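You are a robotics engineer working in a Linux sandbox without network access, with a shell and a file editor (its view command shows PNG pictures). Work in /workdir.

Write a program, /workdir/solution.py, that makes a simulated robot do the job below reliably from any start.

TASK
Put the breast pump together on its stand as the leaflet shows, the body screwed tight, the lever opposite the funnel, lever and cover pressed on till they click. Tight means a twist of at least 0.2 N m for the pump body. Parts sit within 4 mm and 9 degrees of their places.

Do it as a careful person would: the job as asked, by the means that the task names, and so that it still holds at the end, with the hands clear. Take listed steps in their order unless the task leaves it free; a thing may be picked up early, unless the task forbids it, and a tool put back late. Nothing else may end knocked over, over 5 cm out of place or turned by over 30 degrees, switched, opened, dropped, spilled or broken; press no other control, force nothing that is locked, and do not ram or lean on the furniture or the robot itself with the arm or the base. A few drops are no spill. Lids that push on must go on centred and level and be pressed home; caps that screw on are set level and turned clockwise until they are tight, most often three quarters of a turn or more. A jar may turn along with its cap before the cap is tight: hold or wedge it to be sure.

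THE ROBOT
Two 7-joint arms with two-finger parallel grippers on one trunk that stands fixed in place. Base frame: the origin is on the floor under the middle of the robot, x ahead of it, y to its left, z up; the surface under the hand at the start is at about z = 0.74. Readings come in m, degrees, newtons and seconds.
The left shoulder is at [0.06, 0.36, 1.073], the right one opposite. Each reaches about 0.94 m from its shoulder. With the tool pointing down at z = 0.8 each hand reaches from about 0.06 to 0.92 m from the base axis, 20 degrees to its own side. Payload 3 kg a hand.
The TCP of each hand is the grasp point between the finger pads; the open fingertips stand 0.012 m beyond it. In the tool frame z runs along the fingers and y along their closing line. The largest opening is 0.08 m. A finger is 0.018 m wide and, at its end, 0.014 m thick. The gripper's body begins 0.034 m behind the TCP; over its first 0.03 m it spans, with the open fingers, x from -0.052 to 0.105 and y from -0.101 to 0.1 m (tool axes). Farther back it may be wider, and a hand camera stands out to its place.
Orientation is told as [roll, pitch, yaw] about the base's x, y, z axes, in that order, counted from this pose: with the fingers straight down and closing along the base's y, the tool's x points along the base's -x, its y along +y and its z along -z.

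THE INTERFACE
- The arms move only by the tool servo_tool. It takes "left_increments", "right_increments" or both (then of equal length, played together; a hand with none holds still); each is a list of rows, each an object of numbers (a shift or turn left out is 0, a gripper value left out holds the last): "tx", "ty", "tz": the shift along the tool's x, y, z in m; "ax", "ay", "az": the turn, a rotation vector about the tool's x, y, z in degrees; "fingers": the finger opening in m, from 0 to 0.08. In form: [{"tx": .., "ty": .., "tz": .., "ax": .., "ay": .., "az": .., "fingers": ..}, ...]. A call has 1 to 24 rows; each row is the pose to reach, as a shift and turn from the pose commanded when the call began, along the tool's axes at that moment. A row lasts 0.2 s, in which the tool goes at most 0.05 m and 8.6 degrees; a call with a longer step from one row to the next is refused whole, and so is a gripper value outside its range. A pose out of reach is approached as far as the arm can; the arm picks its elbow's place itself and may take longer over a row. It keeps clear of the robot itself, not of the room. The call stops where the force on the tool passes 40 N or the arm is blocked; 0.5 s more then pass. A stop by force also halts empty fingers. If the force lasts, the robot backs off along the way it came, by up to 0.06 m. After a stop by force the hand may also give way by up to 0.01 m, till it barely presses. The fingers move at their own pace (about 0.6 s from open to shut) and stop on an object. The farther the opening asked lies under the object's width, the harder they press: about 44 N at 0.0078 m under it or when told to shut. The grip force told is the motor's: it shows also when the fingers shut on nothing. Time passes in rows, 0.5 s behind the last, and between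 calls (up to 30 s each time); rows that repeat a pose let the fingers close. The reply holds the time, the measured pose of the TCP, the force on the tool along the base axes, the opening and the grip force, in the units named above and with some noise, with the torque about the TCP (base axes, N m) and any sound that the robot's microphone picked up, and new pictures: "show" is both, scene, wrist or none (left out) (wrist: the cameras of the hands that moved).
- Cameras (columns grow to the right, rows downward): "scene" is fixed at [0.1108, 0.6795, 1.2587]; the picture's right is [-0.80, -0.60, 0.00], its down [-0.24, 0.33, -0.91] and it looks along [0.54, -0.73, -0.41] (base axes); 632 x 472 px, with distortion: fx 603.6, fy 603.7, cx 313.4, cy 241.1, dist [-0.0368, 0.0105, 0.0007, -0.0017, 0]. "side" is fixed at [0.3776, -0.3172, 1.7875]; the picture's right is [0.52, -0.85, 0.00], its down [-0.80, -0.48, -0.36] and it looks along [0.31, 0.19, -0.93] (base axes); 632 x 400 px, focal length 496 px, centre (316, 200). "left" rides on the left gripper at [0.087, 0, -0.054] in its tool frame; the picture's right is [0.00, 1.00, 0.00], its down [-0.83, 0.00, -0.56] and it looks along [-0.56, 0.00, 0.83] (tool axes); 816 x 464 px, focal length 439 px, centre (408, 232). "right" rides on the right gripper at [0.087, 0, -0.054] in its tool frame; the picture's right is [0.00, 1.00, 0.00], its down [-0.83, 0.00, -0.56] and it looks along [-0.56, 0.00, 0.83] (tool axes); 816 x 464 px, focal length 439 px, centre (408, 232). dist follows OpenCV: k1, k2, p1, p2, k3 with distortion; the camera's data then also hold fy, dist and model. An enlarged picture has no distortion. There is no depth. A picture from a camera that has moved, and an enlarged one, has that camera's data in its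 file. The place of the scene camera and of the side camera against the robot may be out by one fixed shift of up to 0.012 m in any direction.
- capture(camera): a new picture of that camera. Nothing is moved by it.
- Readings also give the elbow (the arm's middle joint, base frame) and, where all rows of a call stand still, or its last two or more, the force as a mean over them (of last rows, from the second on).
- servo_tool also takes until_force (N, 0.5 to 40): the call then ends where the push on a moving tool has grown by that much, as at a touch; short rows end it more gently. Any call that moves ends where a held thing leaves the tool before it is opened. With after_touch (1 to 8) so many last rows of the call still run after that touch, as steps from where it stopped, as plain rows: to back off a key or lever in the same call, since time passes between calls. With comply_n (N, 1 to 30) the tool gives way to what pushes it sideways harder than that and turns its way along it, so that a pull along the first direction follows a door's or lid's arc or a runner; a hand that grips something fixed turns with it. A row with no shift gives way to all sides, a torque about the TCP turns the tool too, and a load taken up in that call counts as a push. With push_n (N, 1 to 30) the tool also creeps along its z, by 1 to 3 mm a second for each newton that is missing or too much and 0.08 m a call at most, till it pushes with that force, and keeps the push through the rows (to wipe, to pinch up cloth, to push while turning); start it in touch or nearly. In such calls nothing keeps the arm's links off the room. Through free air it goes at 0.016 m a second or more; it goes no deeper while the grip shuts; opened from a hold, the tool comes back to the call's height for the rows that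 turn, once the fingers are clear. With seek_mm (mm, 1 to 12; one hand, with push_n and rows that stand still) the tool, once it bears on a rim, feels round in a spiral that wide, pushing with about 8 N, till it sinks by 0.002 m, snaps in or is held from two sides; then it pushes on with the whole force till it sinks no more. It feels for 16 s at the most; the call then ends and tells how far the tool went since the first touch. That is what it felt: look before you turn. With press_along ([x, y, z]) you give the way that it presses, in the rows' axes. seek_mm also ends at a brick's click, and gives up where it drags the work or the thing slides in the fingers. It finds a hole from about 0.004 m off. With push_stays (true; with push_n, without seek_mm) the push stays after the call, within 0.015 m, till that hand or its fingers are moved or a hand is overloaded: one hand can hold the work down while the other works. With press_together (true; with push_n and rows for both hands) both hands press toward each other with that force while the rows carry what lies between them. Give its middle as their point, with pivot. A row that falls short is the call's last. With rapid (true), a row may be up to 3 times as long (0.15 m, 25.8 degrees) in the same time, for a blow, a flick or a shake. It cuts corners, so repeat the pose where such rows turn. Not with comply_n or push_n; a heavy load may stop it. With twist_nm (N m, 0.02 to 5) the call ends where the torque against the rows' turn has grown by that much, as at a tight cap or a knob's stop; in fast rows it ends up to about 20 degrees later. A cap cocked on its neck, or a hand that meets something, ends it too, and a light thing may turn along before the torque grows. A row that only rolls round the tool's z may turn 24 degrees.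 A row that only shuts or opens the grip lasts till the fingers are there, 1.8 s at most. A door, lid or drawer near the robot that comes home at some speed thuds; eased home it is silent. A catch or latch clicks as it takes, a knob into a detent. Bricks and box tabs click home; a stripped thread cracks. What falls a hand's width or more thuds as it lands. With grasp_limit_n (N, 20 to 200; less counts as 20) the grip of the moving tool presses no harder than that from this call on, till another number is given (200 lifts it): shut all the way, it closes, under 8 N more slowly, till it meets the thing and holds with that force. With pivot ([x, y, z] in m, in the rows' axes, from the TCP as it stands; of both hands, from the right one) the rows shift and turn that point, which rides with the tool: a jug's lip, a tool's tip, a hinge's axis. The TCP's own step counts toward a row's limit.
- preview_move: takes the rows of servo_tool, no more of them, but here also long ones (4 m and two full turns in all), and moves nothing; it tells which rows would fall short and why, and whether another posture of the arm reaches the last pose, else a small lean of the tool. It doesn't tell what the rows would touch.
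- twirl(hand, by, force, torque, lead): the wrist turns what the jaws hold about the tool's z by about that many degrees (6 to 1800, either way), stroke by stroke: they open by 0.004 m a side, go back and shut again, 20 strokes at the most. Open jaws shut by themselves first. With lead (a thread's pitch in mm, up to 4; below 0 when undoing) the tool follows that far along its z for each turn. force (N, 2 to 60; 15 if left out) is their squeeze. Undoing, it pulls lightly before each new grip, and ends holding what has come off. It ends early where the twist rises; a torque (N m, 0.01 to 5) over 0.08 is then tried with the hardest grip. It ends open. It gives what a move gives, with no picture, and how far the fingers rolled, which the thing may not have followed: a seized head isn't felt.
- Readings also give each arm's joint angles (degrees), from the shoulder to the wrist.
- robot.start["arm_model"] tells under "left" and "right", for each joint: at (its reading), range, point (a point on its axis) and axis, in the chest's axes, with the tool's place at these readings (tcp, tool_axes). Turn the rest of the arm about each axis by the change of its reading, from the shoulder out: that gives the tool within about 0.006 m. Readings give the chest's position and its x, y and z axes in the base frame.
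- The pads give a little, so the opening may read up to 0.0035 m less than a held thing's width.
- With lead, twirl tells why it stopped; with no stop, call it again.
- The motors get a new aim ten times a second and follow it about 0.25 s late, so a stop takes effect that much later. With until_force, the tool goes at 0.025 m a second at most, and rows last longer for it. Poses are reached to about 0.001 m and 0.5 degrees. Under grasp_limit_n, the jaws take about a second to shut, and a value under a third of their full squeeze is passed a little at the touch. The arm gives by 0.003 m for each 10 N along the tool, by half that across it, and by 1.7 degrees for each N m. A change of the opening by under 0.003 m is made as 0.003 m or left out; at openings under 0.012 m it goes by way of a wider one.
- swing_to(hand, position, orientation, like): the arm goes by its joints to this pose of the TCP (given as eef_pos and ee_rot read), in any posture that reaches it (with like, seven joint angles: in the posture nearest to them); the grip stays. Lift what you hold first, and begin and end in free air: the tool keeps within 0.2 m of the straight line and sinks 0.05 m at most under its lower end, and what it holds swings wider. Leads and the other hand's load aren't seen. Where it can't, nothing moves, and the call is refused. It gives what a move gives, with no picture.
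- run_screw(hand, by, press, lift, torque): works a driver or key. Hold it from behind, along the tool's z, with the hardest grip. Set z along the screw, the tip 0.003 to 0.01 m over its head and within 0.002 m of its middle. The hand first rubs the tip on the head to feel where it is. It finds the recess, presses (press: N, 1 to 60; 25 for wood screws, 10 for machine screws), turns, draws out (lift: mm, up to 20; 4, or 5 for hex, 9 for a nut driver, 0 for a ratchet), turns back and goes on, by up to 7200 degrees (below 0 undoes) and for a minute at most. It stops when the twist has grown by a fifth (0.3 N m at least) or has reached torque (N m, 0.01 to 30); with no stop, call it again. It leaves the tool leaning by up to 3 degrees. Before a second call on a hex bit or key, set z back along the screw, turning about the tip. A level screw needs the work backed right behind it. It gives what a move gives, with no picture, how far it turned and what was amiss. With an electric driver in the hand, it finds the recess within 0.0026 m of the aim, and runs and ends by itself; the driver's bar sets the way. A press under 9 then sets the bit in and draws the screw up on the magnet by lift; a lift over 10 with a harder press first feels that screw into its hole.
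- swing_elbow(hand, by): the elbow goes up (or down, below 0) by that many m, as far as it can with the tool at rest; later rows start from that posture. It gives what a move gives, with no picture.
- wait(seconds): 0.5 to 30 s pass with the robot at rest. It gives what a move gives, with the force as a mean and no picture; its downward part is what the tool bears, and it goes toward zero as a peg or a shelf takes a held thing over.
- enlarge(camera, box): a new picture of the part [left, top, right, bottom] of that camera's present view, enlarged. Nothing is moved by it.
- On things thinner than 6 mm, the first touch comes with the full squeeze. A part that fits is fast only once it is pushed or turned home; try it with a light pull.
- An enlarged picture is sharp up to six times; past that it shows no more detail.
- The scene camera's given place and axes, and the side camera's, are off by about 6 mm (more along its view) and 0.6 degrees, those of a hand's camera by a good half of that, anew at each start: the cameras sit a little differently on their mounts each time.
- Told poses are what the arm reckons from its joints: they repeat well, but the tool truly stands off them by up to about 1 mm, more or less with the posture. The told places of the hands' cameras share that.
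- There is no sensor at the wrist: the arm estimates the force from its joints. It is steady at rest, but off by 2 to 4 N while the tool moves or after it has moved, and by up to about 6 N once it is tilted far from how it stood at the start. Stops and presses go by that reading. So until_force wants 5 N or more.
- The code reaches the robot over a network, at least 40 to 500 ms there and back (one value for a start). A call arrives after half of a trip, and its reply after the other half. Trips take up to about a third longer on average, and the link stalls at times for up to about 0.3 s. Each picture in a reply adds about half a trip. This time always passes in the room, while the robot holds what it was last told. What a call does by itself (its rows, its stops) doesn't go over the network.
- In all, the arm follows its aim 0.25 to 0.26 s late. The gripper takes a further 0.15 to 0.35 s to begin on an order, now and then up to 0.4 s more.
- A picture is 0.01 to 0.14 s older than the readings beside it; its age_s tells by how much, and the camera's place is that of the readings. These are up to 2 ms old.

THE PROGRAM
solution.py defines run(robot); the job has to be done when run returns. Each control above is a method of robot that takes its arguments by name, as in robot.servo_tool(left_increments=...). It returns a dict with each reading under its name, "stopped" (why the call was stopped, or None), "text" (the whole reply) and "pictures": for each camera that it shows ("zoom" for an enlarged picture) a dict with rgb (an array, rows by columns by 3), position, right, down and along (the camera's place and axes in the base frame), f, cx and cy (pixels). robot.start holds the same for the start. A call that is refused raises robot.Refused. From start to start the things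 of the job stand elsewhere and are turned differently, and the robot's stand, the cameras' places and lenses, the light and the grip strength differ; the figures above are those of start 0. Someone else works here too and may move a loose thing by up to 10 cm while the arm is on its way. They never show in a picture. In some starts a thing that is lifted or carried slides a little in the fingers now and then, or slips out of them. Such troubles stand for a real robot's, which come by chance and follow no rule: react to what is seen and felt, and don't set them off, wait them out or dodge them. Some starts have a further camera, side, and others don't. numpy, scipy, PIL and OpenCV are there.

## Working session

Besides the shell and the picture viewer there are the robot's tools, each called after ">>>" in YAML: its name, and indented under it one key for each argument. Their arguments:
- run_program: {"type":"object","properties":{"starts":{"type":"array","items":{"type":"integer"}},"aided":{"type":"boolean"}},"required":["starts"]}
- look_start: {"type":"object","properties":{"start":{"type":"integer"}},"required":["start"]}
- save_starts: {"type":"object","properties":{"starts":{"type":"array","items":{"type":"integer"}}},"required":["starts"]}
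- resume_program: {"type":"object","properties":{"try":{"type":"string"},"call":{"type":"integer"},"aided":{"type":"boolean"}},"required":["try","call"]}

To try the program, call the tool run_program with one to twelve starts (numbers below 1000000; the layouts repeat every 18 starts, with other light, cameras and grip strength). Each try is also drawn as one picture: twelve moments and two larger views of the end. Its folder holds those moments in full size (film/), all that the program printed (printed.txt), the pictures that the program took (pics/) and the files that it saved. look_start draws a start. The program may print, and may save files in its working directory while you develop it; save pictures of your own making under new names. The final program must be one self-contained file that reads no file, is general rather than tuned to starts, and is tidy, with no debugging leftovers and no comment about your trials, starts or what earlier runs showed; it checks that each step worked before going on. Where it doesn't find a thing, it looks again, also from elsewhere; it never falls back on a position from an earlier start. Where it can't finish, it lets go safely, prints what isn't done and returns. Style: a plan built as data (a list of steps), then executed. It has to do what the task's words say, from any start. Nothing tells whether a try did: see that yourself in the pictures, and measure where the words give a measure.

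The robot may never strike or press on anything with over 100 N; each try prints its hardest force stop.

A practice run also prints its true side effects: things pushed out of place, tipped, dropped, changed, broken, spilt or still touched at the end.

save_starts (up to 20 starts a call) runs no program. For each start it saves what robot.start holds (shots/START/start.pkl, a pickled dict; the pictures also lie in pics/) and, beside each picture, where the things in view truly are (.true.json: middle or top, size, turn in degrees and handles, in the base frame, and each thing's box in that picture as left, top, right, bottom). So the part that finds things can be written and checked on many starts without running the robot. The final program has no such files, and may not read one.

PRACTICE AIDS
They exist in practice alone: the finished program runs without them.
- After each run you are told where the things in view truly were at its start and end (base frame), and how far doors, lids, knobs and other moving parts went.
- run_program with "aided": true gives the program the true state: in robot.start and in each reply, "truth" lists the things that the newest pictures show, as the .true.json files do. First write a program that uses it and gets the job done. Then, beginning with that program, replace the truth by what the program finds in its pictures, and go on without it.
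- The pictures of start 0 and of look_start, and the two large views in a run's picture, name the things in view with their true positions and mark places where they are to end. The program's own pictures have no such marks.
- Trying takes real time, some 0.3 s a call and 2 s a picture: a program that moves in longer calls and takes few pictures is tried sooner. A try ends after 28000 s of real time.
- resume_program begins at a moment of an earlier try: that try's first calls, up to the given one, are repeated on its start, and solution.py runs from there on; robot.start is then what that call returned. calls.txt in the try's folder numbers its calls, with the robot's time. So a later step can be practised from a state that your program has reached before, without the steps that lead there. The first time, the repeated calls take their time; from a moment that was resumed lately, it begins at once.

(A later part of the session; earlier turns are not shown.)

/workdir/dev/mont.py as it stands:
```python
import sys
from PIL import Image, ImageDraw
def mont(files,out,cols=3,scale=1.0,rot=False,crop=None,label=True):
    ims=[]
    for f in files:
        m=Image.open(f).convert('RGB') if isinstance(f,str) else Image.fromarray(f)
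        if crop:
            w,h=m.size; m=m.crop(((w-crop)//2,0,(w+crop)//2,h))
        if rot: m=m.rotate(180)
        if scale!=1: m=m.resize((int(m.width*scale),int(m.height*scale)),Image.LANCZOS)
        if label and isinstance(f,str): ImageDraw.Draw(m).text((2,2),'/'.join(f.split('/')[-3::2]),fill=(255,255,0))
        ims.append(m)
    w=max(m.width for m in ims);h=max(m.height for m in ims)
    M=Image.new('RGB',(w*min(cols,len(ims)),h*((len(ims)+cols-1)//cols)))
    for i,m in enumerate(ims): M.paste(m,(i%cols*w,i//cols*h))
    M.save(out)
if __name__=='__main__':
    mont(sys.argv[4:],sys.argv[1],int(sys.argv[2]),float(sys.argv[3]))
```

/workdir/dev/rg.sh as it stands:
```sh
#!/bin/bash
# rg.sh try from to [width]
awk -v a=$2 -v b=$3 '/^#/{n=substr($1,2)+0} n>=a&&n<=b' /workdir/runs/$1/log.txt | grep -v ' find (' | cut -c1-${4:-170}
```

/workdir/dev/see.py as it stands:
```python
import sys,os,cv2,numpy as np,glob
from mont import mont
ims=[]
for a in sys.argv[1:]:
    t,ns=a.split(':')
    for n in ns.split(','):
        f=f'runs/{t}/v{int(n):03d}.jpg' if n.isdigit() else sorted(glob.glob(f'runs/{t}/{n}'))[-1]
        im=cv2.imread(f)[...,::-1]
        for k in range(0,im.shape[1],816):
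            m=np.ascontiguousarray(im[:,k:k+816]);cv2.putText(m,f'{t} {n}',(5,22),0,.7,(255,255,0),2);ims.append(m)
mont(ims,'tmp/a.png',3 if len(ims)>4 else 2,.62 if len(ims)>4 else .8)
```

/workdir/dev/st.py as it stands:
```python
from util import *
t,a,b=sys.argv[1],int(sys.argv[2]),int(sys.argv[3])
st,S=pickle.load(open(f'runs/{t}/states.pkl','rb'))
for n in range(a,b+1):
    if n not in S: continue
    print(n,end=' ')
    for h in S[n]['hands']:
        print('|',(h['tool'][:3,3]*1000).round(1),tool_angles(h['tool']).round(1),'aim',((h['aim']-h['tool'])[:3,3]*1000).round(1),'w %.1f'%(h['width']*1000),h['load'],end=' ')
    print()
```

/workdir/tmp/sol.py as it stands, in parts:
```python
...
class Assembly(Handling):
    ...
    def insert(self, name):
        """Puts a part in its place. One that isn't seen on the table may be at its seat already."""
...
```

```bash
cd /workdir && cat src/e_arm.py; grep -n "rests" -A22 src/a_geometry.py | head -80
```

```text
# ------------------------------------------------------------------ reach and clearance

FINGERS_DOWN = np.diag([-1.0, 1.0, -1.0])
EASY = np.array([0, 0, 0, 110, 0, 55, -45.0])
FUSS = np.array([1 / 150, 0, 1 / 45, 1 / 150, 1 / 90, 1 / 90, 1 / 220])


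def tool_pose(position, angles=(0, 0, 0)):
    return frame(position, Rotation.from_euler("xyz", angles, degrees=True).as_matrix() @ FINGERS_DOWN)


def tool_angles(pose):
    return Rotation.from_matrix(pose[:3, :3] @ FINGERS_DOWN).as_euler("xyz", degrees=True)


def backed(tools, distance):
    return tools @ frame(-distance * Z)


class Arm:
    """The arm's kinematics, for stacks of postures in degrees."""
    # The forearm bows toward the robot's middle: spheres by their distance from the wrist, offset and radius, in mm.
    FOREARM = np.array([(320, 0, 65), (260, 0, 62), (200, 25, 60), (140, 72, 45), (70, 88, 45), (0, 80, 55), (0, 40, 55),
                        (0, 0, 55)]) * MM
    RADII = np.r_[0.125, 0.09, 0.07, 0.065, 0.065, FOREARM[:, 2], 0.052, 0.052, 0.052]

    def __init__(self, model, chest):
        self.at = np.array(model["at"], float)
        self.low, self.high = np.array(model["range"], float).T + [[6], [-6]]
        self.low[3] = max(self.low[3], 40)
        self.points, self.axes = carry(chest, np.array(model["point"])), unit(np.array(model["axis"]) @ chest[:3, :3].T)
        self.tool = chest @ frame(model["tcp"], Rotation.from_matrix(np.transpose(model["tool_axes"])).as_matrix())
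        self.roll = np.sign(self.axes[6] @ self.tool[:3, 2])

    def chain(self, joints):
        pose = np.tile(np.eye(4), (len(joints), 1, 1))
        points, axes = [], []
        for point, axis, change in zip(self.points, self.axes, (joints - self.at).T * DEG):
            points.append(spot(pose, point))
            axes.append(pose[:, :3, :3] @ axis)
            spin = np.zeros((4, 4))
            spin[:3] = np.c_[np.cross(np.eye(3), axis), np.cross(point, axis)]
            pose = pose @ (np.eye(4) + np.multiply.outer(np.sin(change), spin)
                           + np.multiply.outer(1 - np.cos(change), spin @ spin))
        return np.stack(points, 1), np.stack(axes, 1), pose @ self.tool

    def tools(self, joints):
        return self.chain(joints)[2]

    def roll_room(self, joints, way):
        """How many degrees the wrist can still roll: way is 1 for clockwise, as seen along the tool, or -1."""
        return self.high[6] - joints[..., 6] if way * self.roll > 0 else joints[..., 6] - self.low[6]

    def spheres(self, joints):
        points, axes, tools = self.chain(joints)
        shoulder, bend, elbow, wrist = (points[:, k] for k in (0, 2, 3, 5))
        forearm = unit(axes[:, 4] * ((elbow - wrist) * axes[:, 4]).sum(1, keepdims=True))
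        inward = -np.sign(self.points[0, 1]) * axes[:, 5]
        return np.stack([shoulder, (shoulder + bend) / 2, bend, elbow - 0.05 * axes[:, 3], elbow + 0.05 * axes[:, 3]]
                        + [wrist + along * forearm + aside * inward for along, aside, _ in self.FOREARM]
                        + [spot(tools, -back * Z) for back in (0.16, 0.2, 0.24)], 1)

    def gaps(self, joints, cloud):
        """For each posture, the least distance from the arm's links to a cloud of points."""
        return (cKDTree(cloud).query(self.spheres(joints))[0] - self.RADII).min(1)

    def solve(self, tools, near=None):
        """Postures that reach the poses, and their awkwardness: infinite for a pose out of reach."""
        joints = np.array(np.broadcast_to(EASY if near is None else near, (len(tools), 7)), float)
        if not len(tools):
            return joints, np.zeros(0)
        if near is None:
            joints[:, 0] = bearing(spot(tools, -0.2 * Z) - self.points[0]) * np.sign(self.axes[0, 2])
        for lap in range(45 if near is None else 12):
            points, axes, now = self.chain(joints)
            swing = Rotation.from_matrix(tools[:, :3, :3] @ np.swapaxes(now[:, :3, :3], 1, 2)).as_rotvec()
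            miss = np.c_[(tools - now)[:, :3, 3] / 0.3, swing]
            slopes = np.concatenate([np.cross(axes, now[:, None, :3, 3] - points) / 0.3, axes], axis=2)
            wish = (EASY - joints) * FUSS ** 2 * 1200 * DEG * (near is None and lap < 38)
            wish[:, 6] = 0
            rest = miss - np.einsum("nji,nj->ni", slopes, wish)
            pull = np.linalg.solve(np.swapaxes(slopes, 1, 2) @ slopes + 0.003 * np.eye(6), rest[..., None])
            step = (wish + (slopes @ pull)[..., 0]) / DEG
            step *= np.minimum(1, 20 / (np.abs(step).max(1, keepdims=True) + 1e-9))
            if near is None and lap < 3:
                step = np.outer((swing * axes[:, 6]).sum(1) / DEG, np.eye(7)[6])
            joints[:, :6] = np.clip(joints + step, self.low, self.high)[:, :6]
            joints[:, 6] += step[:, 6]
            if near is None:
                joints[:, 6] = EASY[6] + wrap(joints[:, 6] - EASY[6])
        spare = np.minimum(joints - self.low, self.high - joints)
        cost = (((joints - EASY) * FUSS) ** 2).sum(1) + 2 * np.exp(-np.abs(spare) / 10).sum(1)
        return joints, np.where((norm(miss) < 0.004) & (spare[:, 6] >= 0), cost, np.inf)

    def toward(self, tool, near, shift):
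        """A pose shifted as far along a way as the arm reaches, and the posture there."""
        tools = np.array([frame(share * shift) @ tool for share in np.linspace(1, 0, 11)])
        joints, costs = self.solve(tools, near)
        k = np.argmax(np.r_[np.isfinite(costs[:-1]), True])
        return tools[k], joints[k]

    def behind(self, tool, near, distance):
        return self.toward(tool, near, -distance * tool[:3, 2])


def finger_room(tools, widths, cloud):
    """The least distances from the fingers, and from the rest of the gripper, to a cloud of points."""
    room = np.full((2, len(tools)), 0.05)
    widths = np.broadcast_to(widths, len(tools))
    for k, back in enumerate(inv(tools)):
        local = carry(back, cloud)
        local = local[(local[:, 2] < 0.03) & (np.abs(local[:, 1]) < 0.15)]
        if len(local):
            room[1, k] = PALM.field(local).min()
            local[:, 1] = np.abs(local[:, 1]) - widths[k] / 2
            room[0, k] = FINGER.field(local).min()
    return room


def table_room(tools, widths):
    """The heights over the table of the fingers, and of the rest of the gripper."""
    up, height = tools[:, 2, :3].copy(), tools[:, 2, 3] - TABLE
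    palm = (up @ np.vstack(PALM.chunks).T).min(1)
    up[:, 1] = -np.abs(up[:, 1])
    return height + [(up @ np.vstack(FINGER.chunks).T).min(1) + up[:, 1] * widths / 2, palm]


def thinned(points, spacing):
    return points[np.unique((points / spacing).round() @ (1, 1e4, 1e8), return_index=True)[1]]


# ------------------------------------------------------------------ ways to hold the parts

AROUND = np.arange(0, 360, 15)
SPINS = np.array([turn(Z, around) for around in np.arange(0, 360, 7.5)])
ANY_PITCH = tuple(range(-165, 181, 15))
ACROSS = tuple(pitch for pitch in ANY_PITCH if 60 <= abs(pitch) <= 120)


def grip_pose(height, around, pitch, depth):
    return backed(frame(height * MM * Z) @ turn(Z, around) @ turn(Y, 180 + pitch), depth * MM)


@dataclass
class Band:
    """A girdle by which a part can be held, in mm. Up to `seat` degrees of pitch it serves to fit the part.

    The fingers close across the girdle or, if `rim` gives its radius, on its two faces. They keep `berth` steps
    of SPINS away from what juts out of it.
    """
    height: float
    width: float
    seat: float = -1
    cost: float = 0
    depths: tuple = (3.5, 7)
    place: np.ndarray = field(default_factory=lambda: np.eye(4))
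    play: float = 1.5
    pitches: tuple = ANY_PITCH
    rim: float = 0
    berth: int = 0

    def poses(self, pitch, depth):
        if self.rim:
            edge = frame((self.rim * MM, 0, self.height * MM)) @ turn(X, 90 * np.sign(pitch))
            return SPINS @ edge @ grip_pose(0, 0, abs(pitch), depth)
        return self.place @ SPINS @ grip_pose(self.height, 0, pitch, depth)


def on_handle(x, z, lean, cost=1.5):
    place = frame(np.array([x, 0, z]) * MM) @ turn(Y, lean)
    return Band(0, 8.2, cost=cost, depths=(5, 8), place=place, play=2.5, pitches=ACROSS)


def on_rim(radius, low, high, cost=1.5):
    return Band((low + high) / 2, high - low, cost=cost, depths=(0, 6), pitches=ACROSS, rim=radius)


BANDS = {
    "stand": [Band(35, 64, seat=45)],
    "bottle": [Band(88.5, 37, seat=30), Band(59, 53, seat=60, cost=0.5), Band(40, 53), Band(15, 53, cost=0.3)],
    "valve": [Band(20, 16, seat=30, depths=(7, 8.5)), Band(13, 36, cost=0.5), Band(5, 30.4, cost=0.3)],
    "body": [Band(66, 50, seat=0), Band(64, 50, cost=0.2), Band(8.5, 46.8), Band(35, 26, cost=0.2),
             Band(-10, 26.8, cost=0.6, place=PORT), on_rim(21, 0, 18), on_rim(21, 57, 80)],
    "diaphragm": [Band(20.5, 43, seat=15, depths=(8.5,)), Band(20, 43), Band(7, 36.4, cost=0.3)],
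    "stem": [Band(34, 12, seat=45), Band(20, 12, cost=0.2), Band(1.5, 26.6, cost=1)],
    "lever": [Band(11, 51, seat=0, berth=2), on_handle(-59.5, -25, 9), on_handle(-61, -40, 0), on_handle(-60.5, -52, 0),
              on_handle(-62, -63, 11, 2), on_handle(-62, -63, 23, 3), on_handle(-53, -1, 26, 2),
              on_handle(-61, -40, -12, 2.5), on_rim(23, 0, 22.8, 0)],
    "funnel": [Band(56.5, 55.8, seat=0, depths=(8.5,)), Band(52, 59.8, cost=1.2), Band(20, 25), Band(9, 19.6, cost=0.3)],
    "cushion": [Band(41, 48.8, seat=15, depths=(8.5,)), Band(41, 48.8, cost=0.5), Band(7, 13.6, cost=0.3)],
    "cover": [Band(17, 18, seat=15, depths=(5.5, 7.5)), Band(20, 18, cost=0.3), Band(7, 62, cost=0.5, depths=(7, 9.5))],
}


@dataclass
class Grasps:
    """Tool poses in a part's axes. They come in runs that differ only by the turn round the band."""
    poses: np.ndarray
    widths: np.ndarray
    costs: np.ndarray
    seating: np.ndarray


def opened(width):
    return np.minimum(width + 14 * MM, 0.08)


def eased(width):
    return np.minimum(width + 8 * MM, 0.08)


@cache
def grasps_of(name):
    shape, runs = SHAPES[name], []
    for band_ in BANDS[name]:
        for pitch, depth in itertools.product(band_.pitches, band_.depths):
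            poses = band_.poses(pitch, depth)
            tried, width = poses[:1] if shape.round else poses, band_.width * MM
            fits = finger_room(tried, width + 2 * band_.play * MM, shape.points)[0] > 0
            for back in (0, 0.012, 0.03):
                room = finger_room(backed(tried[fits], back), opened(width), shape.points)
                fits[fits] = (room[0] > 0) & (room[1] > 4 * MM)
            fits = ndimage.minimum_filter1d(fits, 1 + 2 * band_.berth, mode="wrap")
            cost = np.where(fits, band_.cost + 0.1 * (depth - band_.depths[0]), np.inf)
            seating = (pitch / 20) ** 2 if abs(pitch) <= band_.seat else np.inf
            if fits.any():
                runs.append((poses, *(np.full(len(poses), value) for value in (width, cost, seating))))
    return Grasps(*(np.concatenate(column) for column in zip(*runs)))


290:    def rests(self):
291-        """Poses in which the shape can lie on a plane through the origin, the upright one first."""
292-        points = np.vstack([piece.surface(self.step / 2) for piece in self.pieces])
293-        corners = points[ConvexHull(points).vertices] - points.mean(0)
294-        downs = np.array([spot(turn(Z, 360 * share) @ turn(Y, slope), -Z) for slope in range(0, 181, 3)
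295-                          for share in fractions(0 if self.round else 120 * np.sin(slope * DEG), 1)])
296-        heights = (downs @ corners.T).max(1)
297:        rests = []
298-        for k, near in enumerate(cKDTree(downs).query_ball_point(downs, 0.13 if self.round else 0.4)):
299-            if near[np.argmin(heights[near])] == k:
300-                pose = turn_onto(downs[k], -Z)
301:                rests.append(frame(-np.r_[spot(pose, self.centre)[:2], carry(pose, points)[:, 2].min()]) @ pose)
302:        return rests
303-
304-
305-@dataclass(eq=False)
306-class Thing:
307-    """A shape in its place. `squash` is how a grip deforms it, in its own axes."""
308-    shape: Shape
309-    pose: np.ndarray
310-    squash: np.ndarray = field(default_factory=lambda: np.eye(4))
311-
312-    @property
313-    def centre(self):
314-        return spot(self.pose, self.shape.centre)
315-
316-    @property
317-    def points(self):
318-        return carry(self.pose, self.shape.points)
319-
320-    def distance(self, points):
321-        return self.shape.distance(carry(inv(self.pose), points))
322-
323-    def hides(self, points, eye):
324-        back = inv(self.pose)
```

```bash
cd /workdir && ls runs/048_start95/pics | grep scene | grep png | head -8; dev/rg.sh 048_start95 40 340 150 | grep "STEP\|TEXT\|fetch\|spot\|brace\|face"; ls runs/048_start95/film
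```

```text
000_scene.png
1077_scene.png
1120_scene.png
112_scene.png
152_scene.png
213_scene.png
294_scene.png
296_scene.png
#40 41s STEP set_out stand 0
#40 41s spot [0.39 -0.02 0.74] [0.65 0.12 0.76]
#40 41s fetch stand left 0.547 0.064 [-0 0 38.5] [0 -0 -1] (0.355 0.446)
#61 96s STEP insert bottle 0
#61 96s fetch bottle right 0.488 0.037 [-0 -0 92] [0 0 -1] (0.294 0.377)
#96 136s STEP insert valve 0
#96 136s fetch valve left 0.536 0.016 [-0 0 27] [0 -0 -1] (0.332 0.408)
#123 174s TEXT servo_tool stopped in row 2 (left hand): the force on the tool passed its limit at 40 N (the readings are from after the stop); the com
#132 179s STEP insert body 0
#132 179s fetch body right 5.67 0.0468 [-0.9 -3.3 7.6] [0.25 0.93 0.26] (0.237 0.301)
#187 261s STEP screw body 0
#255 381s brace right 150 0 3.26 [23]
#304 458s brace right 156 6 3.98 [16.7]
#325 482s STEP face body 0
#325 482s face 3.87 left 200 -165
#339 509s STEP insert diaphragm 0
#339 509s fetch diaphragm left 1.13 0.043 [0 0 29] [-0 -0 -1] (0.254 0.312)
00_0s.png
01_80s.png
02_136s.png
03_206s.png
04_311s.png
05_467s.png
06_622s.png
07_737s.png
08_909s.png
09_1068s.png
10_1316s.png
11_1524s.png
```

```bash
cd /workdir && rm -f tmp/a.png; python3 - <<'E'
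import sys;sys.path.insert(0,'dev')
from mont import mont
import cv2
fs=['film/00_0s.png','film/01_80s.png','film/02_136s.png','film/03_206s.png','film/04_311s.png','film/05_467s.png']
mont([cv2.imread('runs/048_start95/'+f)[...,::-1] for f in fs],'tmp/a.png',3,.9)
E
dev/rg.sh 048_start95 110 132 200; grep -h "passed its limit" runs/04[1-8]*/log.txt | wc -l;  for d in runs/04[1-8]* runs/03[01]*; do grep -B1 -A1 "passed its limit" $d/log.txt | cut -c1-110 | sed "s|^|$(basename $d) |"; done
```

```text
#110 159s watch right 0.801 [0.49 -0.2 1.04] [-0 -20.7 119.9]
#115 165s in hand 0.675 [0.02 0.31 -0.3] [0.48 0 -0] v115.jpg
#115 165s measure (0.725) pump [0.32 -0.54 -0.16] [-0.02 0.04 -0] 0.0533 hold [0.52 0.15 0.06] v115.jpg
#115 165s line up [0.1 -0.6 -11.7] [-0.33 0.05 -0]
#118 167s in hand 0.687 [-0.16 -0.08 0.05] [-0.03 0.06 -0] v118.jpg
#118 167s measure (0.73) pump [0.02 0.13 0.11] [0.04 -0 -0] 0.0283 hold [0.23 -0.16 -0.27] v118.jpg
#118 167s line up [0.13 -0.45 0.34] [-0.27 0.01 0]
#120 170s push 0.6 0 give 0.0175 [0 -0.3 0.6] 14.6
#121 172s push 2.72 0.5 give 1.3 [-0.3 -0.3 2.7] 14.6
#122 173s push 3.95 1.7 give 1.18 [-0.7 -1.1 4] 14.6
#123 174s TEXT servo_tool stopped in row 2 (left hand): the force on the tool passed its limit at 40 N (the readings are from after the stop); the commanded pose is now the measured one
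#123 174s pushed 0 [-0.94 0.46 0.1]
#126 175s in hand 0.767 [0.82 -0.44 0.4] [0.02 -0.79 0] v126.jpg
#126 175s measure (0.734) pump [0.19 -0.5 0.12] [0.16 0.14 0] 0.234 hold [-0.45 0.63 -0.53] v126.jpg
#126 175s seen [-0.21 0.35 0.98]
#129 179s watch right 0.338 [0.49 -0.2 1.04] [-0 -20.7 119.9]
#131 179s review valve 0.764 (0.666) [-0.11 0.88 0.4] 0.028 v131.jpg
#132 179s TRUTH (bottle [391 -20 799] -162 0) (valve [391 -21 846] 8 0) (body [522 122 760] 119 89)
#132 179s STEP insert body 0
#132 179s fetch body right 5.67 0.0468 [-0.9 -3.3 7.6] [0.25 0.93 0.26] (0.237 0.301)
14
041_start57 #126 167s push 2.4 0 give 0.496 [-0.2 -0.6 2.4] 14.3
041_start57 #127 169s TEXT servo_tool stopped in row 3 (right hand): the force on the tool passed its limit at 40 N (the r
041_start57 #127 169s pushed 0 [-0.07 0.12 0.14]
041_start63 #456 660s inspect 0.843 [477.9 166.3 762.3] v456.jpg
041_start63 #459 665s TEXT servo_tool stopped in row 1 (left hand): the force on the tool passed its limit at 40 N (the re
041_start63 #459 665s grip 20.9 48.8 [-0.31 -0.33 -0.82] 29.4
045_start79 #123 168s push 3.85 1.8 give 1.56 [1.3 0.2 3.8] 14.8
045_start79 #124 168s TEXT servo_tool stopped in row 1 (left hand): the force on the tool passed its limit at 40 N (the re
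045_start79 #124 168s pushed 0 [-1.7 1.1 0.4]
045_start79 --
045_start79 #386 538s FORWARD
045_start79 #388 541s TEXT servo_tool stopped in row 1 (right hand): the force on the tool passed its limit at 40 N (the r
045_start79 #392 546s tighten 1 6.5 0.505 0.56 -0.14 [-1.8 -0.5 -0.2] 51.2
046_start81 #357 506s TRUTH (bottle [443 7 809] -90 13) (body [440 6 885] -63 13)
046_start81 #358 508s TEXT servo_tool stopped in row 1 (left hand): the force on the tool passed its limit at 43 N (the re
046_start81 #361 515s tighten 0 7.32 0.075 -0.03 0.34 [-8.2 9.1 16.8] 0
047_start67 #282 387s variant lean 4
047_start67 #286 393s TEXT servo_tool stopped in row 3 (left hand): the force on the tool passed its limit at 40 N (the re
047_start67 #286 393s variant F -0.2
047_start67 --
047_start67 #293 399s variant lean 7
047_start67 #297 404s TEXT servo_tool stopped in row 4 (left hand): the force on the tool passed its limit at 40 N (the re
047_start67 #297 404s variant F -0.2
047_start76 #587 575s variant F 13.8
047_start76 #588 576s TEXT servo_tool stopped in row 1 (left hand): the force on the tool passed its limit at 40 N (the re
047_start76 #589 577s tighten 0 7.25 0.095 0.13 -0.19 [0.4 -0.2 -15.3] 48.5
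047_start79 #121 162s push 0.309 0 give 0.285 [-0.4 2.1 0.3] 14.8
047_start79 #122 164s TEXT servo_tool stopped in row 3 (left hand): the force on the tool passed its limit at 40 N (the re
047_start79 #122 164s pushed 0 [-0.48 0.79 0.34]
047_start81 #294 417s variant lean 0
047_start81 #295 419s TEXT servo_tool stopped in row 1 (left hand): the force on the tool passed its limit at 40 N (the re
047_start81 #298 421s variant F 0
048_start89 #118 166s push 0.97 1.9 give 0.912 [-0.99 0.24 0.97] 14.4
048_start89 #119 168s TEXT servo_tool stopped in row 3 (left hand): the force on the tool passed its limit at 40 N (the re
048_start89 #119 168s pushed 0 [-1.6 0.4 0.2]
048_start89 --
048_start89 #122 168s seen [-0.45 0.24 0.69]
048_start89 #123 170s TEXT servo_tool stopped in row 1 (left hand): the force on the tool passed its limit at 44 N (the re
048_start89 #125 172s watch right 0.331 [0.54 -0.31 1.04] [-0.1 -20.7 120.1]
048_start95 #122 173s push 3.95 1.7 give 1.18 [-0.7 -1.1 4] 14.6
048_start95 #123 174s TEXT servo_tool stopped in row 2 (left hand): the force on the tool passed its limit at 40 N (the re
048_start95 #123 174s pushed 0 [-0.94 0.46 0.1]
048_start95 --
048_start95 #503 743s inspect 0.791 [488.3 334.1 769.9] v503.jpg
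048_start95 #506 748s TEXT servo_tool stopped in row 1 (left hand): the force on the tool passed its limit at 40 N (the re
048_start95 #506 748s grip 57.8 55.8 [-0.26 -0.34 0.09] 0.2
030_start40 #619 927s aside 0.959 [0.55 -0.09 0.74]
030_start40 #625 940s TEXT servo_tool stopped in row 3 (left hand): the force on the tool passed its limit at 49 N (the re
030_start40 #625 940s SETBACK the left arm was stopped: stopped in row 3 (left hand): the force on the tool passed its lim
030_start40 #631 946s STEP insert cover 3
030_start40 --
030_start40 #648 972s aside 1.18 [0.55 -0.09 0.74]
030_start40 #654 984s TEXT servo_tool stopped in row 3 (left hand): the force on the tool passed its limit at 45 N (the re
030_start40 #654 984s SETBACK the left arm was stopped: stopped in row 3 (left hand): the force on the tool passed its lim
030_start40 #660 990s STEP insert cover 5
030_start40 --
030_start40 #677 1016s aside 1.15 [0.55 -0.09 0.74]
030_start40 #683 1029s TEXT servo_tool stopped in row 3 (left hand): the force on the tool passed its limit at 40 N (the r
030_start40 #683 1029s SETBACK the left arm was stopped: stopped in row 3 (left hand): the force on the tool passed its li
030_start40 #689 1035s STEP insert cover 7
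030_start40 --
030_start40 #706 1061s aside 1.16 [0.56 -0.09 0.74]
030_start40 #712 1074s TEXT servo_tool stopped in row 3 (left hand): the force on the tool passed its limit at 47 N (the r
030_start40 #712 1074s END real 1.91e+03 cpu 152
030_start46 #122 159s push 3.33 0.501 give 2.48 [-0.8 -0.2 3.3] 14.6
030_start46 #123 160s TEXT servo_tool stopped in row 3 (left hand): the force on the tool passed its limit at 40 N (the re
030_start46 #123 160s pushed 0 [-1.16 1.44 0.5]
030_start50 #816 1286s aside 12.4 [0.62 0.05 0.74]
030_start50 #826 1298s TEXT servo_tool heard: pop / stopped in row 3 (right hand): the force on the tool passed its limit 
030_start50 #826 1298s SETBACK the right arm was stopped: stopped in row 3 (right hand): the force on the tool passed its 
030_start50 #832 1304s STEP insert lever 7
030_start50 --
030_start50 #845 1327s aside 12.4 [0.62 0.05 0.74]
030_start50 #848 1333s TEXT swing_to stopped (right hand): the force on the tool passed its limit at 69 N (the readings ar
030_start50 #848 1333s SETBACK the right arm was stopped: stopped (right hand): the force on the tool passed its limit at 
030_start50 #854 1339s STEP insert lever 9
030_start50 --
030_start50 #854 1339s aside 12.3 [0.62 0.03 0.74]
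030_start50 #855 1341s TEXT swing_to stopped (right hand): the force on the tool passed its limit at 48 N (the readings ar
030_start50 #855 1341s SETBACK the right arm was stopped: stopped (right hand): the force on the tool passed its limit at 
030_start50 #861 1348s aside 12.2 [0.63 0.03 0.74]
030_start50 #862 1349s TEXT servo_tool stopped in row 4 (right hand): the force on the tool passed its limit at 84 N (the 
030_start50 #862 1349s SETBACK the right arm was stopped: stopped in row 4 (right hand): the force on the tool passed its 
030_start50 #868 1355s STEP insert lever 11
030_start50 --
030_start50 #868 1355s aside 12.2 [0.64 0.03 0.74]
030_start50 #869 1357s TEXT servo_tool stopped in row 4 (right hand): the force on the tool passed its limit at 46 N (the 
030_start50 #869 1357s SETBACK the right arm was stopped: stopped in row 4 (right hand): the force on the tool passed its 
030_start50 #875 1363s aside 12.2 [0.64 0.03 0.74]
030_start50 #876 1364s TEXT servo_tool stopped in row 4 (right hand): the force on the tool passed its limit at 47 N (the 
030_start50 #876 1364s END real 2.21e+03 cpu 296
030_start66 #739 1212s aside 12.6 [0.41 0.08 0.74]
030_start66 #740 1214s TEXT swing_to stopped (left hand): the force on the tool passed its limit at 75 N (the readings are
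030_start66 #740 1214s SETBACK the left arm was stopped: stopped (left hand): the force on the tool passed its limit at 75
030_start66 #746 1221s STEP insert lever 7
030_start66 --
030_start66 #759 1242s aside 12.6 [0.41 0.08 0.74]
030_start66 #764 1249s TEXT servo_tool stopped in row 1 (left hand): the force on the tool passed its limit at 44 N (the r
030_start66 #766 1250s SETBACK the left arm fell short
030_start66 --
030_start66 #786 1282s aside 12.7 [0.41 0.08 0.74]
030_start66 #791 1289s TEXT servo_tool stopped in row 1 (left hand): the force on the tool passed its limit at 59 N (the r
030_start66 #791 1289s END real 2.26e+03 cpu 289
031_start56 #366 611s inspect 0.845 [420.7 237.6 769.6] v366.jpg
031_start56 #369 618s TEXT servo_tool stopped in row 1 (left hand): the force on the tool passed its limit at 40 N (the re
031_start56 #369 618s grip 54.2 55.8 [-0.26 0.17 -0.53] 30.3
```

View /workdir/tmp/a.png

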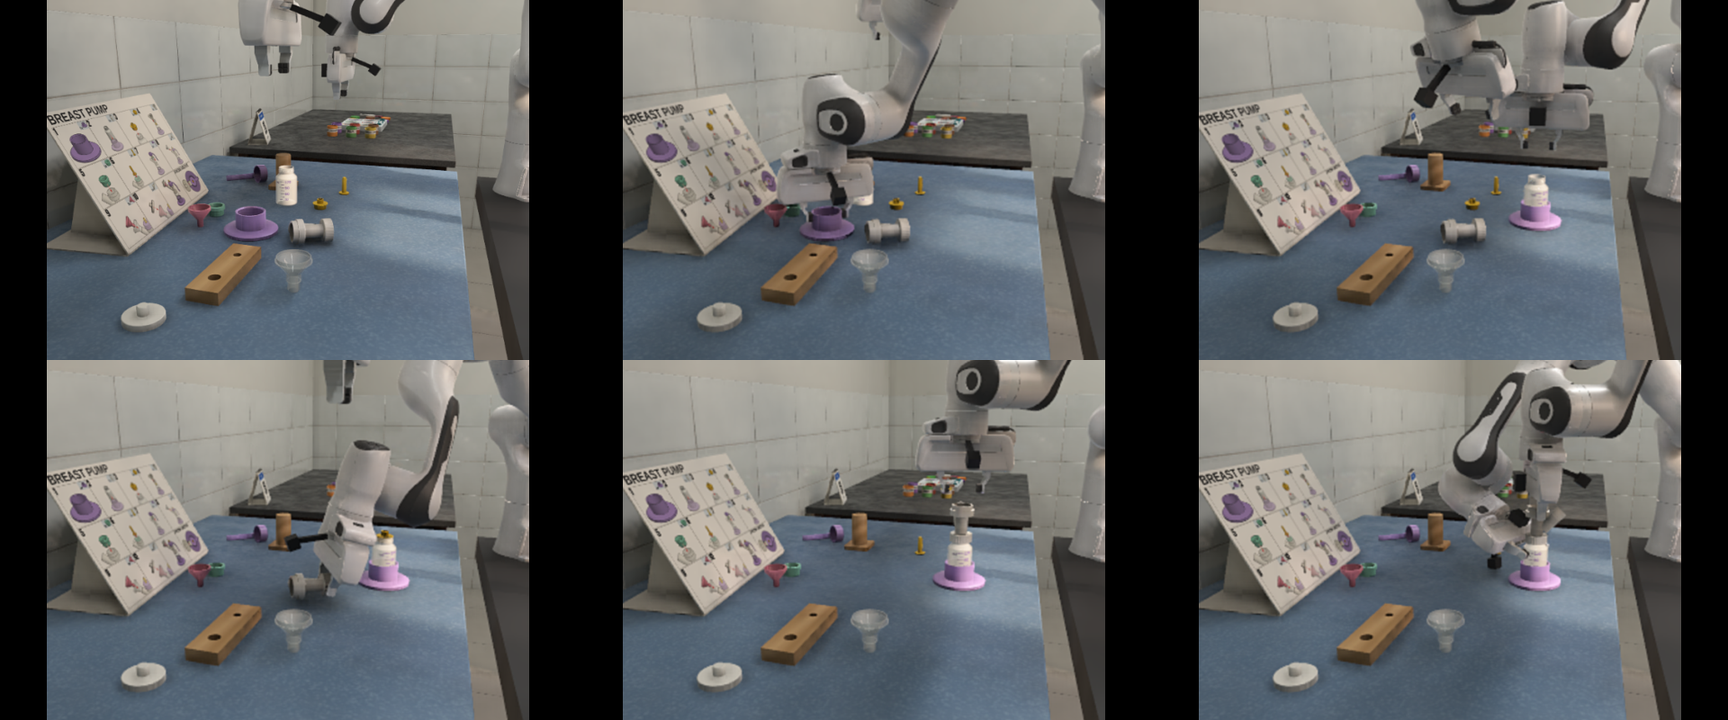

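```bash
cd /workdir && python3 dev/st.py 048_start85 526 538 | cut -c1-200; dev/rg.sh 048_start85 495 510 200; rm -f tmp/a.png; python3 dev/see.py 048_start85:507,518,520,524
```

```text
526 | [288.9 -33.  937.4] [  -1.6   52.5 -173.8] aim [0. 0. 0.] w 13.0 ['cushion'] | [383.1  -5.6 815.5] [  0.1 -63.  110.7] aim [0. 0. 0.] w 52.0 [] 
527 | [288.3 -33.6 938. ] [  -1.2   52.5 -173.6] aim [ 0.6  0.6 -0.6] w 5.1 [] | [383.4  -5.4 815.3] [  0.3 -62.9 110.5] aim [-0.3 -0.2  0.2] w 52.0 [] 
528 | [288.1 -33.6 938. ] [  -1.1   52.5 -173.6] aim [0.2 0.  0. ] w 5.1 [] | [383.1  -5.4 815.2] [  0.3 -63.  110.6] aim [ 0.  -0.2  0.3] w 52.0 [] 
529 | [288.1 -33.5 938.1] [  -1.1   52.5 -173.5] aim [ 0.2 -0.1 -0.1] w 70.4 [] | [383.2  -5.5 815.3] [  0.2 -63.  110.7] aim [-0.1 -0.1  0.2] w 52.0 [] 
530 | [273.  -35.8 950. ] [  -1.    52.5 -173.5] aim [-0.4  0.   0.2] w 70.4 [] | [383.2  -5.5 815.3] [  0.2 -63.  110.7] aim [-0.1 -0.1  0.2] w 52.0 [] 
531 | [ 194.   -46.3 1011.5] [  -1.1   52.5 -173.6] aim [-0.  -0.4 -0.5] w 70.4 [] | [383.2  -5.6 815.3] [  0.2 -63.  110.7] aim [-0.1  0.   0.2] w 52.0 [] 
532 | [ 194.4  -46.3 1011.1] [  -1.1   52.5 -173.5] aim [-0.4 -0.4 -0.1] w 70.4 [] | [383.2  -5.4 815.3] [  0.2 -63.  110.7] aim [-0.  -0.2  0. ] w 52.0 [] 
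533 | [ 194.3  -46.3 1011.1] [  -1.1   52.5 -173.5] aim [-0.3 -0.4 -0.1] w 70.4 [] | [383.1  -5.4 815.3] [  0.2 -63.  110.7] aim [ 0.1 -0.2  0. ] w 70.1 [] 
534 | [ 194.4  -46.2 1011.1] [  -1.    52.5 -173.5] aim [-0.4 -0.5 -0.1] w 70.4 [] | [389.3 -22.4 823.9] [  0.2 -63.  110.6] aim [0.3 0.2 0.5] w 70.1 [] 
535 | [ 194.4  -46.2 1011.2] [  -1.    52.5 -173.5] aim [-0.4 -0.5 -0.2] w 70.4 [] | [ 421.3 -105.2  869.5] [  0.2 -63.  110.6] aim [ 0.1 -0.3  0.3] w 70.1 [] 
536 | [ 379.8  200.6 1149.9] [-0.1  7.9  0.3] aim [ 0.2 -0.6  0.1] w 70.4 [] | [ 421.3 -105.   869.6] [  0.2 -63.  110.7] aim [ 0.1 -0.5  0.2] w 70.1 [] 
537 | [ 379.8  200.2 1149.9] [-0.1  7.9  0.1] aim [ 0.2 -0.2  0.1] w 80.0 [] | [ 421.4 -105.3  869.6] [  0.2 -63.  110.7] aim [-0.  -0.2  0.2] w 70.1 [] 
538 | [ 379.8  200.2 1149.9] [-0.1  7.9  0.1] aim [ 0.2 -0.2  0.1] w 80.0 [] | [ 421.4 -105.3  869.6] [  0.2 -63.  110.7] aim [-0.  -0.2  0.2] w 70.1 [] 
#495 780s review funnel 0.681 (0.659) [-0.47 0.55 0.65] 1 v495.jpg
#496 780s TRUTH (bottle [381 1 799] -3 0) (funnel [323 -20 909] -31 51) (body [364 -5 873] 20 0)
#496 780s STEP insert cushion 0
#496 780s fetch cushion left 2.24 0.0488 [-0 0 49.5] [0 -0 -1] (1.44 inf)
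#501 792s inspect 0.835 [439.6 193.6 762.8] v501.jpg
#504 798s grip 21.1 48.8 [-0.28 -0.45 -0.35] 27.7
#507 801s in hand 0.582 [-1.2 -2.4 1.9] [-5 2.8 -0.1] v507.jpg
```

View /workdir/tmp/a.png

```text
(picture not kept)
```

```bash
cd /workdir && for d in runs/048* runs/041* runs/031* runs/029*; do awk -v d=$(basename $d) '/STEP insert cushion/{f=1;printf "%s",d} /STEP insert cover/{if(f)print ""; f=0} f&&/ grip .* 48.8 /{printf " grip %s sq %s;", $4,$NF} f&&/measure/{match($0,/hold \[[^]]*\]/); printf " %s", substr($0,RSTART+5,RLENGTH-5)} f&&/SETBACK/{printf " SETBACK"} f&&/ seen /{printf " seen %s %s %s",$4,$5,$6} END{if(f)print ""}' $d/log.txt; done | cut -c1-220
```

```text
048_start76 grip 21.4 sq 27.2; [-0.43 0.49 0.94] [0.03 -0.16 -0.16] [-1.34 0.18 0.55] seen [-0.4 1.1 2.1]
048_start85 grip 21.1 sq 27.7; [-2.6 -2.6 -1.3] [0.3 -1.3 -1.7] [0.61 -1.09 -0.84] [0.26 -0.59 0.42]  SETBACK048_start85 SETBACK048_start85 SETBACK048_start85 SETBACK048_start85 SETBACK048_start85 SETBACK048_start85 SETB
048_start86 grip 21 sq 29; [-1.9 0.1 1.2] [0.38 0.17 0.45] [4.2 1.8 -3.1] seen [1.8 5.6 3.1]
048_start88 grip 21 sq 27.8;  SETBACK048_start88 grip 46.8 sq 27.4; [-0.66 -0.03 0.05] [0.06 -0.01 -0.12] [2.2 0.2 -1.1] seen [2.4 1.4 3]
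048_start89 grip 21.1 sq 25.3; [-1.02 -0.51 0.53] [0.19 0.16 -0.17] [4.9 0 -0.9] seen [1.6 3.3 1.8]
048_start90 grip 21.3 sq 27; [0.66 0.07 0.86] [-0.84 0.14 -0.2] [0.99 0.32 -0.6] seen [-0.6 1 2.5]
048_start91 grip 21.4 sq 30.7; [-0.31 -0.19 -0.17] [-0.85 -0.34 0.95] [2.1 1.4 -1.5] seen [0.7 2.6 3.4]
048_start95 grip 47.8 sq 27.2; grip 46.5 sq 27.2; grip 46.5 sq 27.2; grip 46.5 sq 27.2; grip 46.7 sq 27.3; grip 46.7 sq 27.1; grip 47.6 sq 27.1; grip 46.5 sq 27.1; SETBACK048_start95 grip 46.5 sq 27; grip 46.5 sq 27.3; g
048_start96 grip 21.3 sq 26.5; [0.36 0.13 -0.04] [-0.11 0.47 0.46] [0.57 -0.76 -0.75] seen [0.6 1.36 0.62]
048_start97 grip 21.3 sq 26.3; [0.1 -0.01 -0.67] [-0.15 -0.37 0.29] [0.76 0.18 1.03] seen [0.2 0.8 2.8]
048_start99 grip 21.1 sq 24.9; [-2.2 0.4 0.1] [-0.19 -0.11 0.15] [0.83 -0.71 0.95] seen [0.1 0.8 2.1]
041_start46 grip 21 sq 28.1; [-0.05 0.28 -0.08] [-0.06 -0.54 0.21] [-0.06 0.61 -0.45] seen [0.36 0.78 0.76]
041_start50 grip 21.4 sq 28.5; [-0.34 -0.18 0.25] [-0.29 0.47 -0.51] [1.8 2.3 -0.7] seen [1.5 4.1 3.7]
041_start51 grip 21.1 sq 25.1; [0.11 0.25 0.57] [-0.9 0.01 -0.26] [5.9 -0.1 -1.2] seen [1.4 4.8 2.3]
041_start53 grip 21 sq 28; [-0.45 -0.09 0.87] [-0.6 0.25 -0.07] [6.5 0 -2.3] seen [2.6 5.8 2.5]
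041_start57 grip 21.1 sq 27.6; [-0.61 0.49 0.21] [-1.01 -0.32 0.42] [6.1 -0.2 -2.1] seen [1.5 4.9 1.8]
041_start59 grip 21.1 sq 25; [-0.72 0.3 -0.32] [0.59 -0.17 -0.01] [-1.22 0.31 1.25] seen [0.3 0.8 1.5]
041_start60 grip 21.2 sq 28.6; [-0.26 -0.29 0.34] [0.15 0.17 -0.07] [6.5 0.4 -2] seen [2.5 5.9 1.4]
041_start61 grip 21.4 sq 30.9; [0.4 0.3 -1.6] [-0.6 -0.09 0.4] [2.6 -0.5 1.5] seen [7.8 0.9 6.6] SETBACK041_start61 [-0.02 0.03 0.18] [-0.15 -0.02 0.04] [0.96 0.18 -0.27] seen [0.49 0.66 0.5]
041_start62 grip 21.1 sq 30; [-0.19 -0.48 0.23] [-0.37 0.21 1.16] [0.93 0.59 -1.23] seen [-0.7 1.7 0.6]
041_start63  grip 20.9 sq 29.4; [-0.06 0.21 0.45] [-0.37 0.12 0.24] [5.3 -0.7 -1.4] seen [1.9 4.5 1.7]
041_start64 grip 21 sq 29.3; [-0.06 0.34 -0.01] [-0.1 -0.21 -0.01] [0.23 0.59 -0.95] seen [1.6 3.3 0.4]
041_start65 grip 21.5 sq 25.6; [0.12 -0.2 -0.3] [-0.05 0.11 0.49] [0.74 0.3 -0.29] seen [0.29 0.84 0.13]
031_start40 grip 21.8 sq 25.3; [-1.02 0.91 0.63] [0.52 0.13 -0.54] [-1.2 0.1 1.5] seen [0.3 0.9 2.7]
031_start47 grip 21.3 sq 33; [-0.76 0.32 0.43] [0.6 0.46 -0.68] [0.4 -0.37 0.1] seen [-0.35 0.95 1.5]
031_start49 grip 21.3 sq 28.3; [-0.26 -0.41 0.96] [-0.31 0.23 -0.01] [2.2 0.2 -2.2] seen [1.3 2 0.2]
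031_start51 grip 21 sq 25.2; [-1.2 0.4 1.7] [0.41 0.54 0.22] SETBACK031_start51 SETBACK031_start51 SETBACK031_start51 SETBACK031_start51 SETBACK031_start51 SETBACK031_start51 SETBACK031_start51 SETBACK
031_start52 grip 0 sq 12.9; SETBACK031_start52 grip 46.7 sq 25.8; [-0.24 -0.05 -0.19] [0.17 -0.26 0.08] [1.6 0.2 -1.1] seen [2.1 1.9 2.9]
031_start54 grip 21.3 sq 29.4; [-1.32 -0.32 1.27] [0.41 -0.07 -0.81] [1.26 0.31 -0.16] seen [-0.1 0.4 1.9]
031_start55 grip 21.7 sq 27.7; [-0.19 0.29 -0.26] [-0.07 0.51 0.45] [0.07 -0.28 -0.12] seen [3.3 0.6 0.8]
031_start56 grip 21.1 sq 30.5; [-1.4 -0.3 2] [0.15 0.05 0.03] [0.83 0.07 -0.94] seen [-1 1.7 0.7]
031_start66 grip 21.5 sq 27.7; [-1.5 0.3 2.6] [-0.17 -0.01 0.12] [1.19 0.06 -1.46] seen [0.7 1.09 0.6]
029_start25 grip 21.1 sq 28.1; [-2.1 0.3 0.7] [0.76 -0.07 0.36] [1.38 0.45 -1.22] seen [1.1 2.6 2.1]
029_start26 grip 21.5 sq 25.7; [-0.59 0.09 0.86] [1.44 -0.48 -0.83] [0.7 0.51 -0.64] seen [1 2.6 1.5]
029_start34 grip 21.3 sq 27.8; [-0.1 0.2 -1.6] [0.29 0.5 -0.06] [0.2 0 1.6] seen [0.53 0.81 0.76]
029_start36 grip 21.2 sq 27.9; [0.67 -0.76 -0.06] [-0.53 0.11 0.56] [1.01 0.49 0.61] seen [-0.12 0.73 1.2]
029_start37 grip 21.5 sq 27.9; [-0.05 -0.18 -0.3] [-0.27 -0.07 0.22] [4.5 0.1 0.7] seen [3.5 6.3 7.4]
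029_start38 grip 21.4 sq 27.6; [0.51 -0.2 -0.49] [0.3 -0.3 -0.4] [0.4 0.91 0.06] seen [0.3 1.7 1.3]
029_start39 grip 20.9 sq 29.2; [-1.9 -0.5 2.1] [-0.63 0.06 0.38] [3.8 0.5 -2] seen [0.9 4.9 4]
029_start40 grip 21.4 sq 25.2; [0.07 0.01 0.9] [-0.19 -0.23 0.05] [-1.5 0.7 0.9] seen [0.41 1.11 1.38]
029_start41 grip 21.1 sq 26.9; [-0.32 0.01 1.38] [1.1 0.5 -2.5] [0.01 0.26 -0.61] [-1 -0.7 3.1] seen [0.33 0.47 0.62]
029_start42 grip 21.3 sq 33.3; [-0 0.02 0.65] [-0.08 -0.61 -0.17] [0.22 0.51 -0.31] seen [0.63 0.9 0.42]
029_start43 grip 21.1 sq 31.7; [-2.2 -0.4 1.8] [0.08 -0.24 -0.6] [0.58 -1.02 -0.36] seen [-0.4 1.3 2.2]
029_start44 grip 21.3 sq 25.1; [-0.56 0.14 0.45] [1.6 -0.4 -0.9] [-0.02 -0.29 -0.05] [0.34 0.66 0.06] seen [0.4 1.8 1.9]
```

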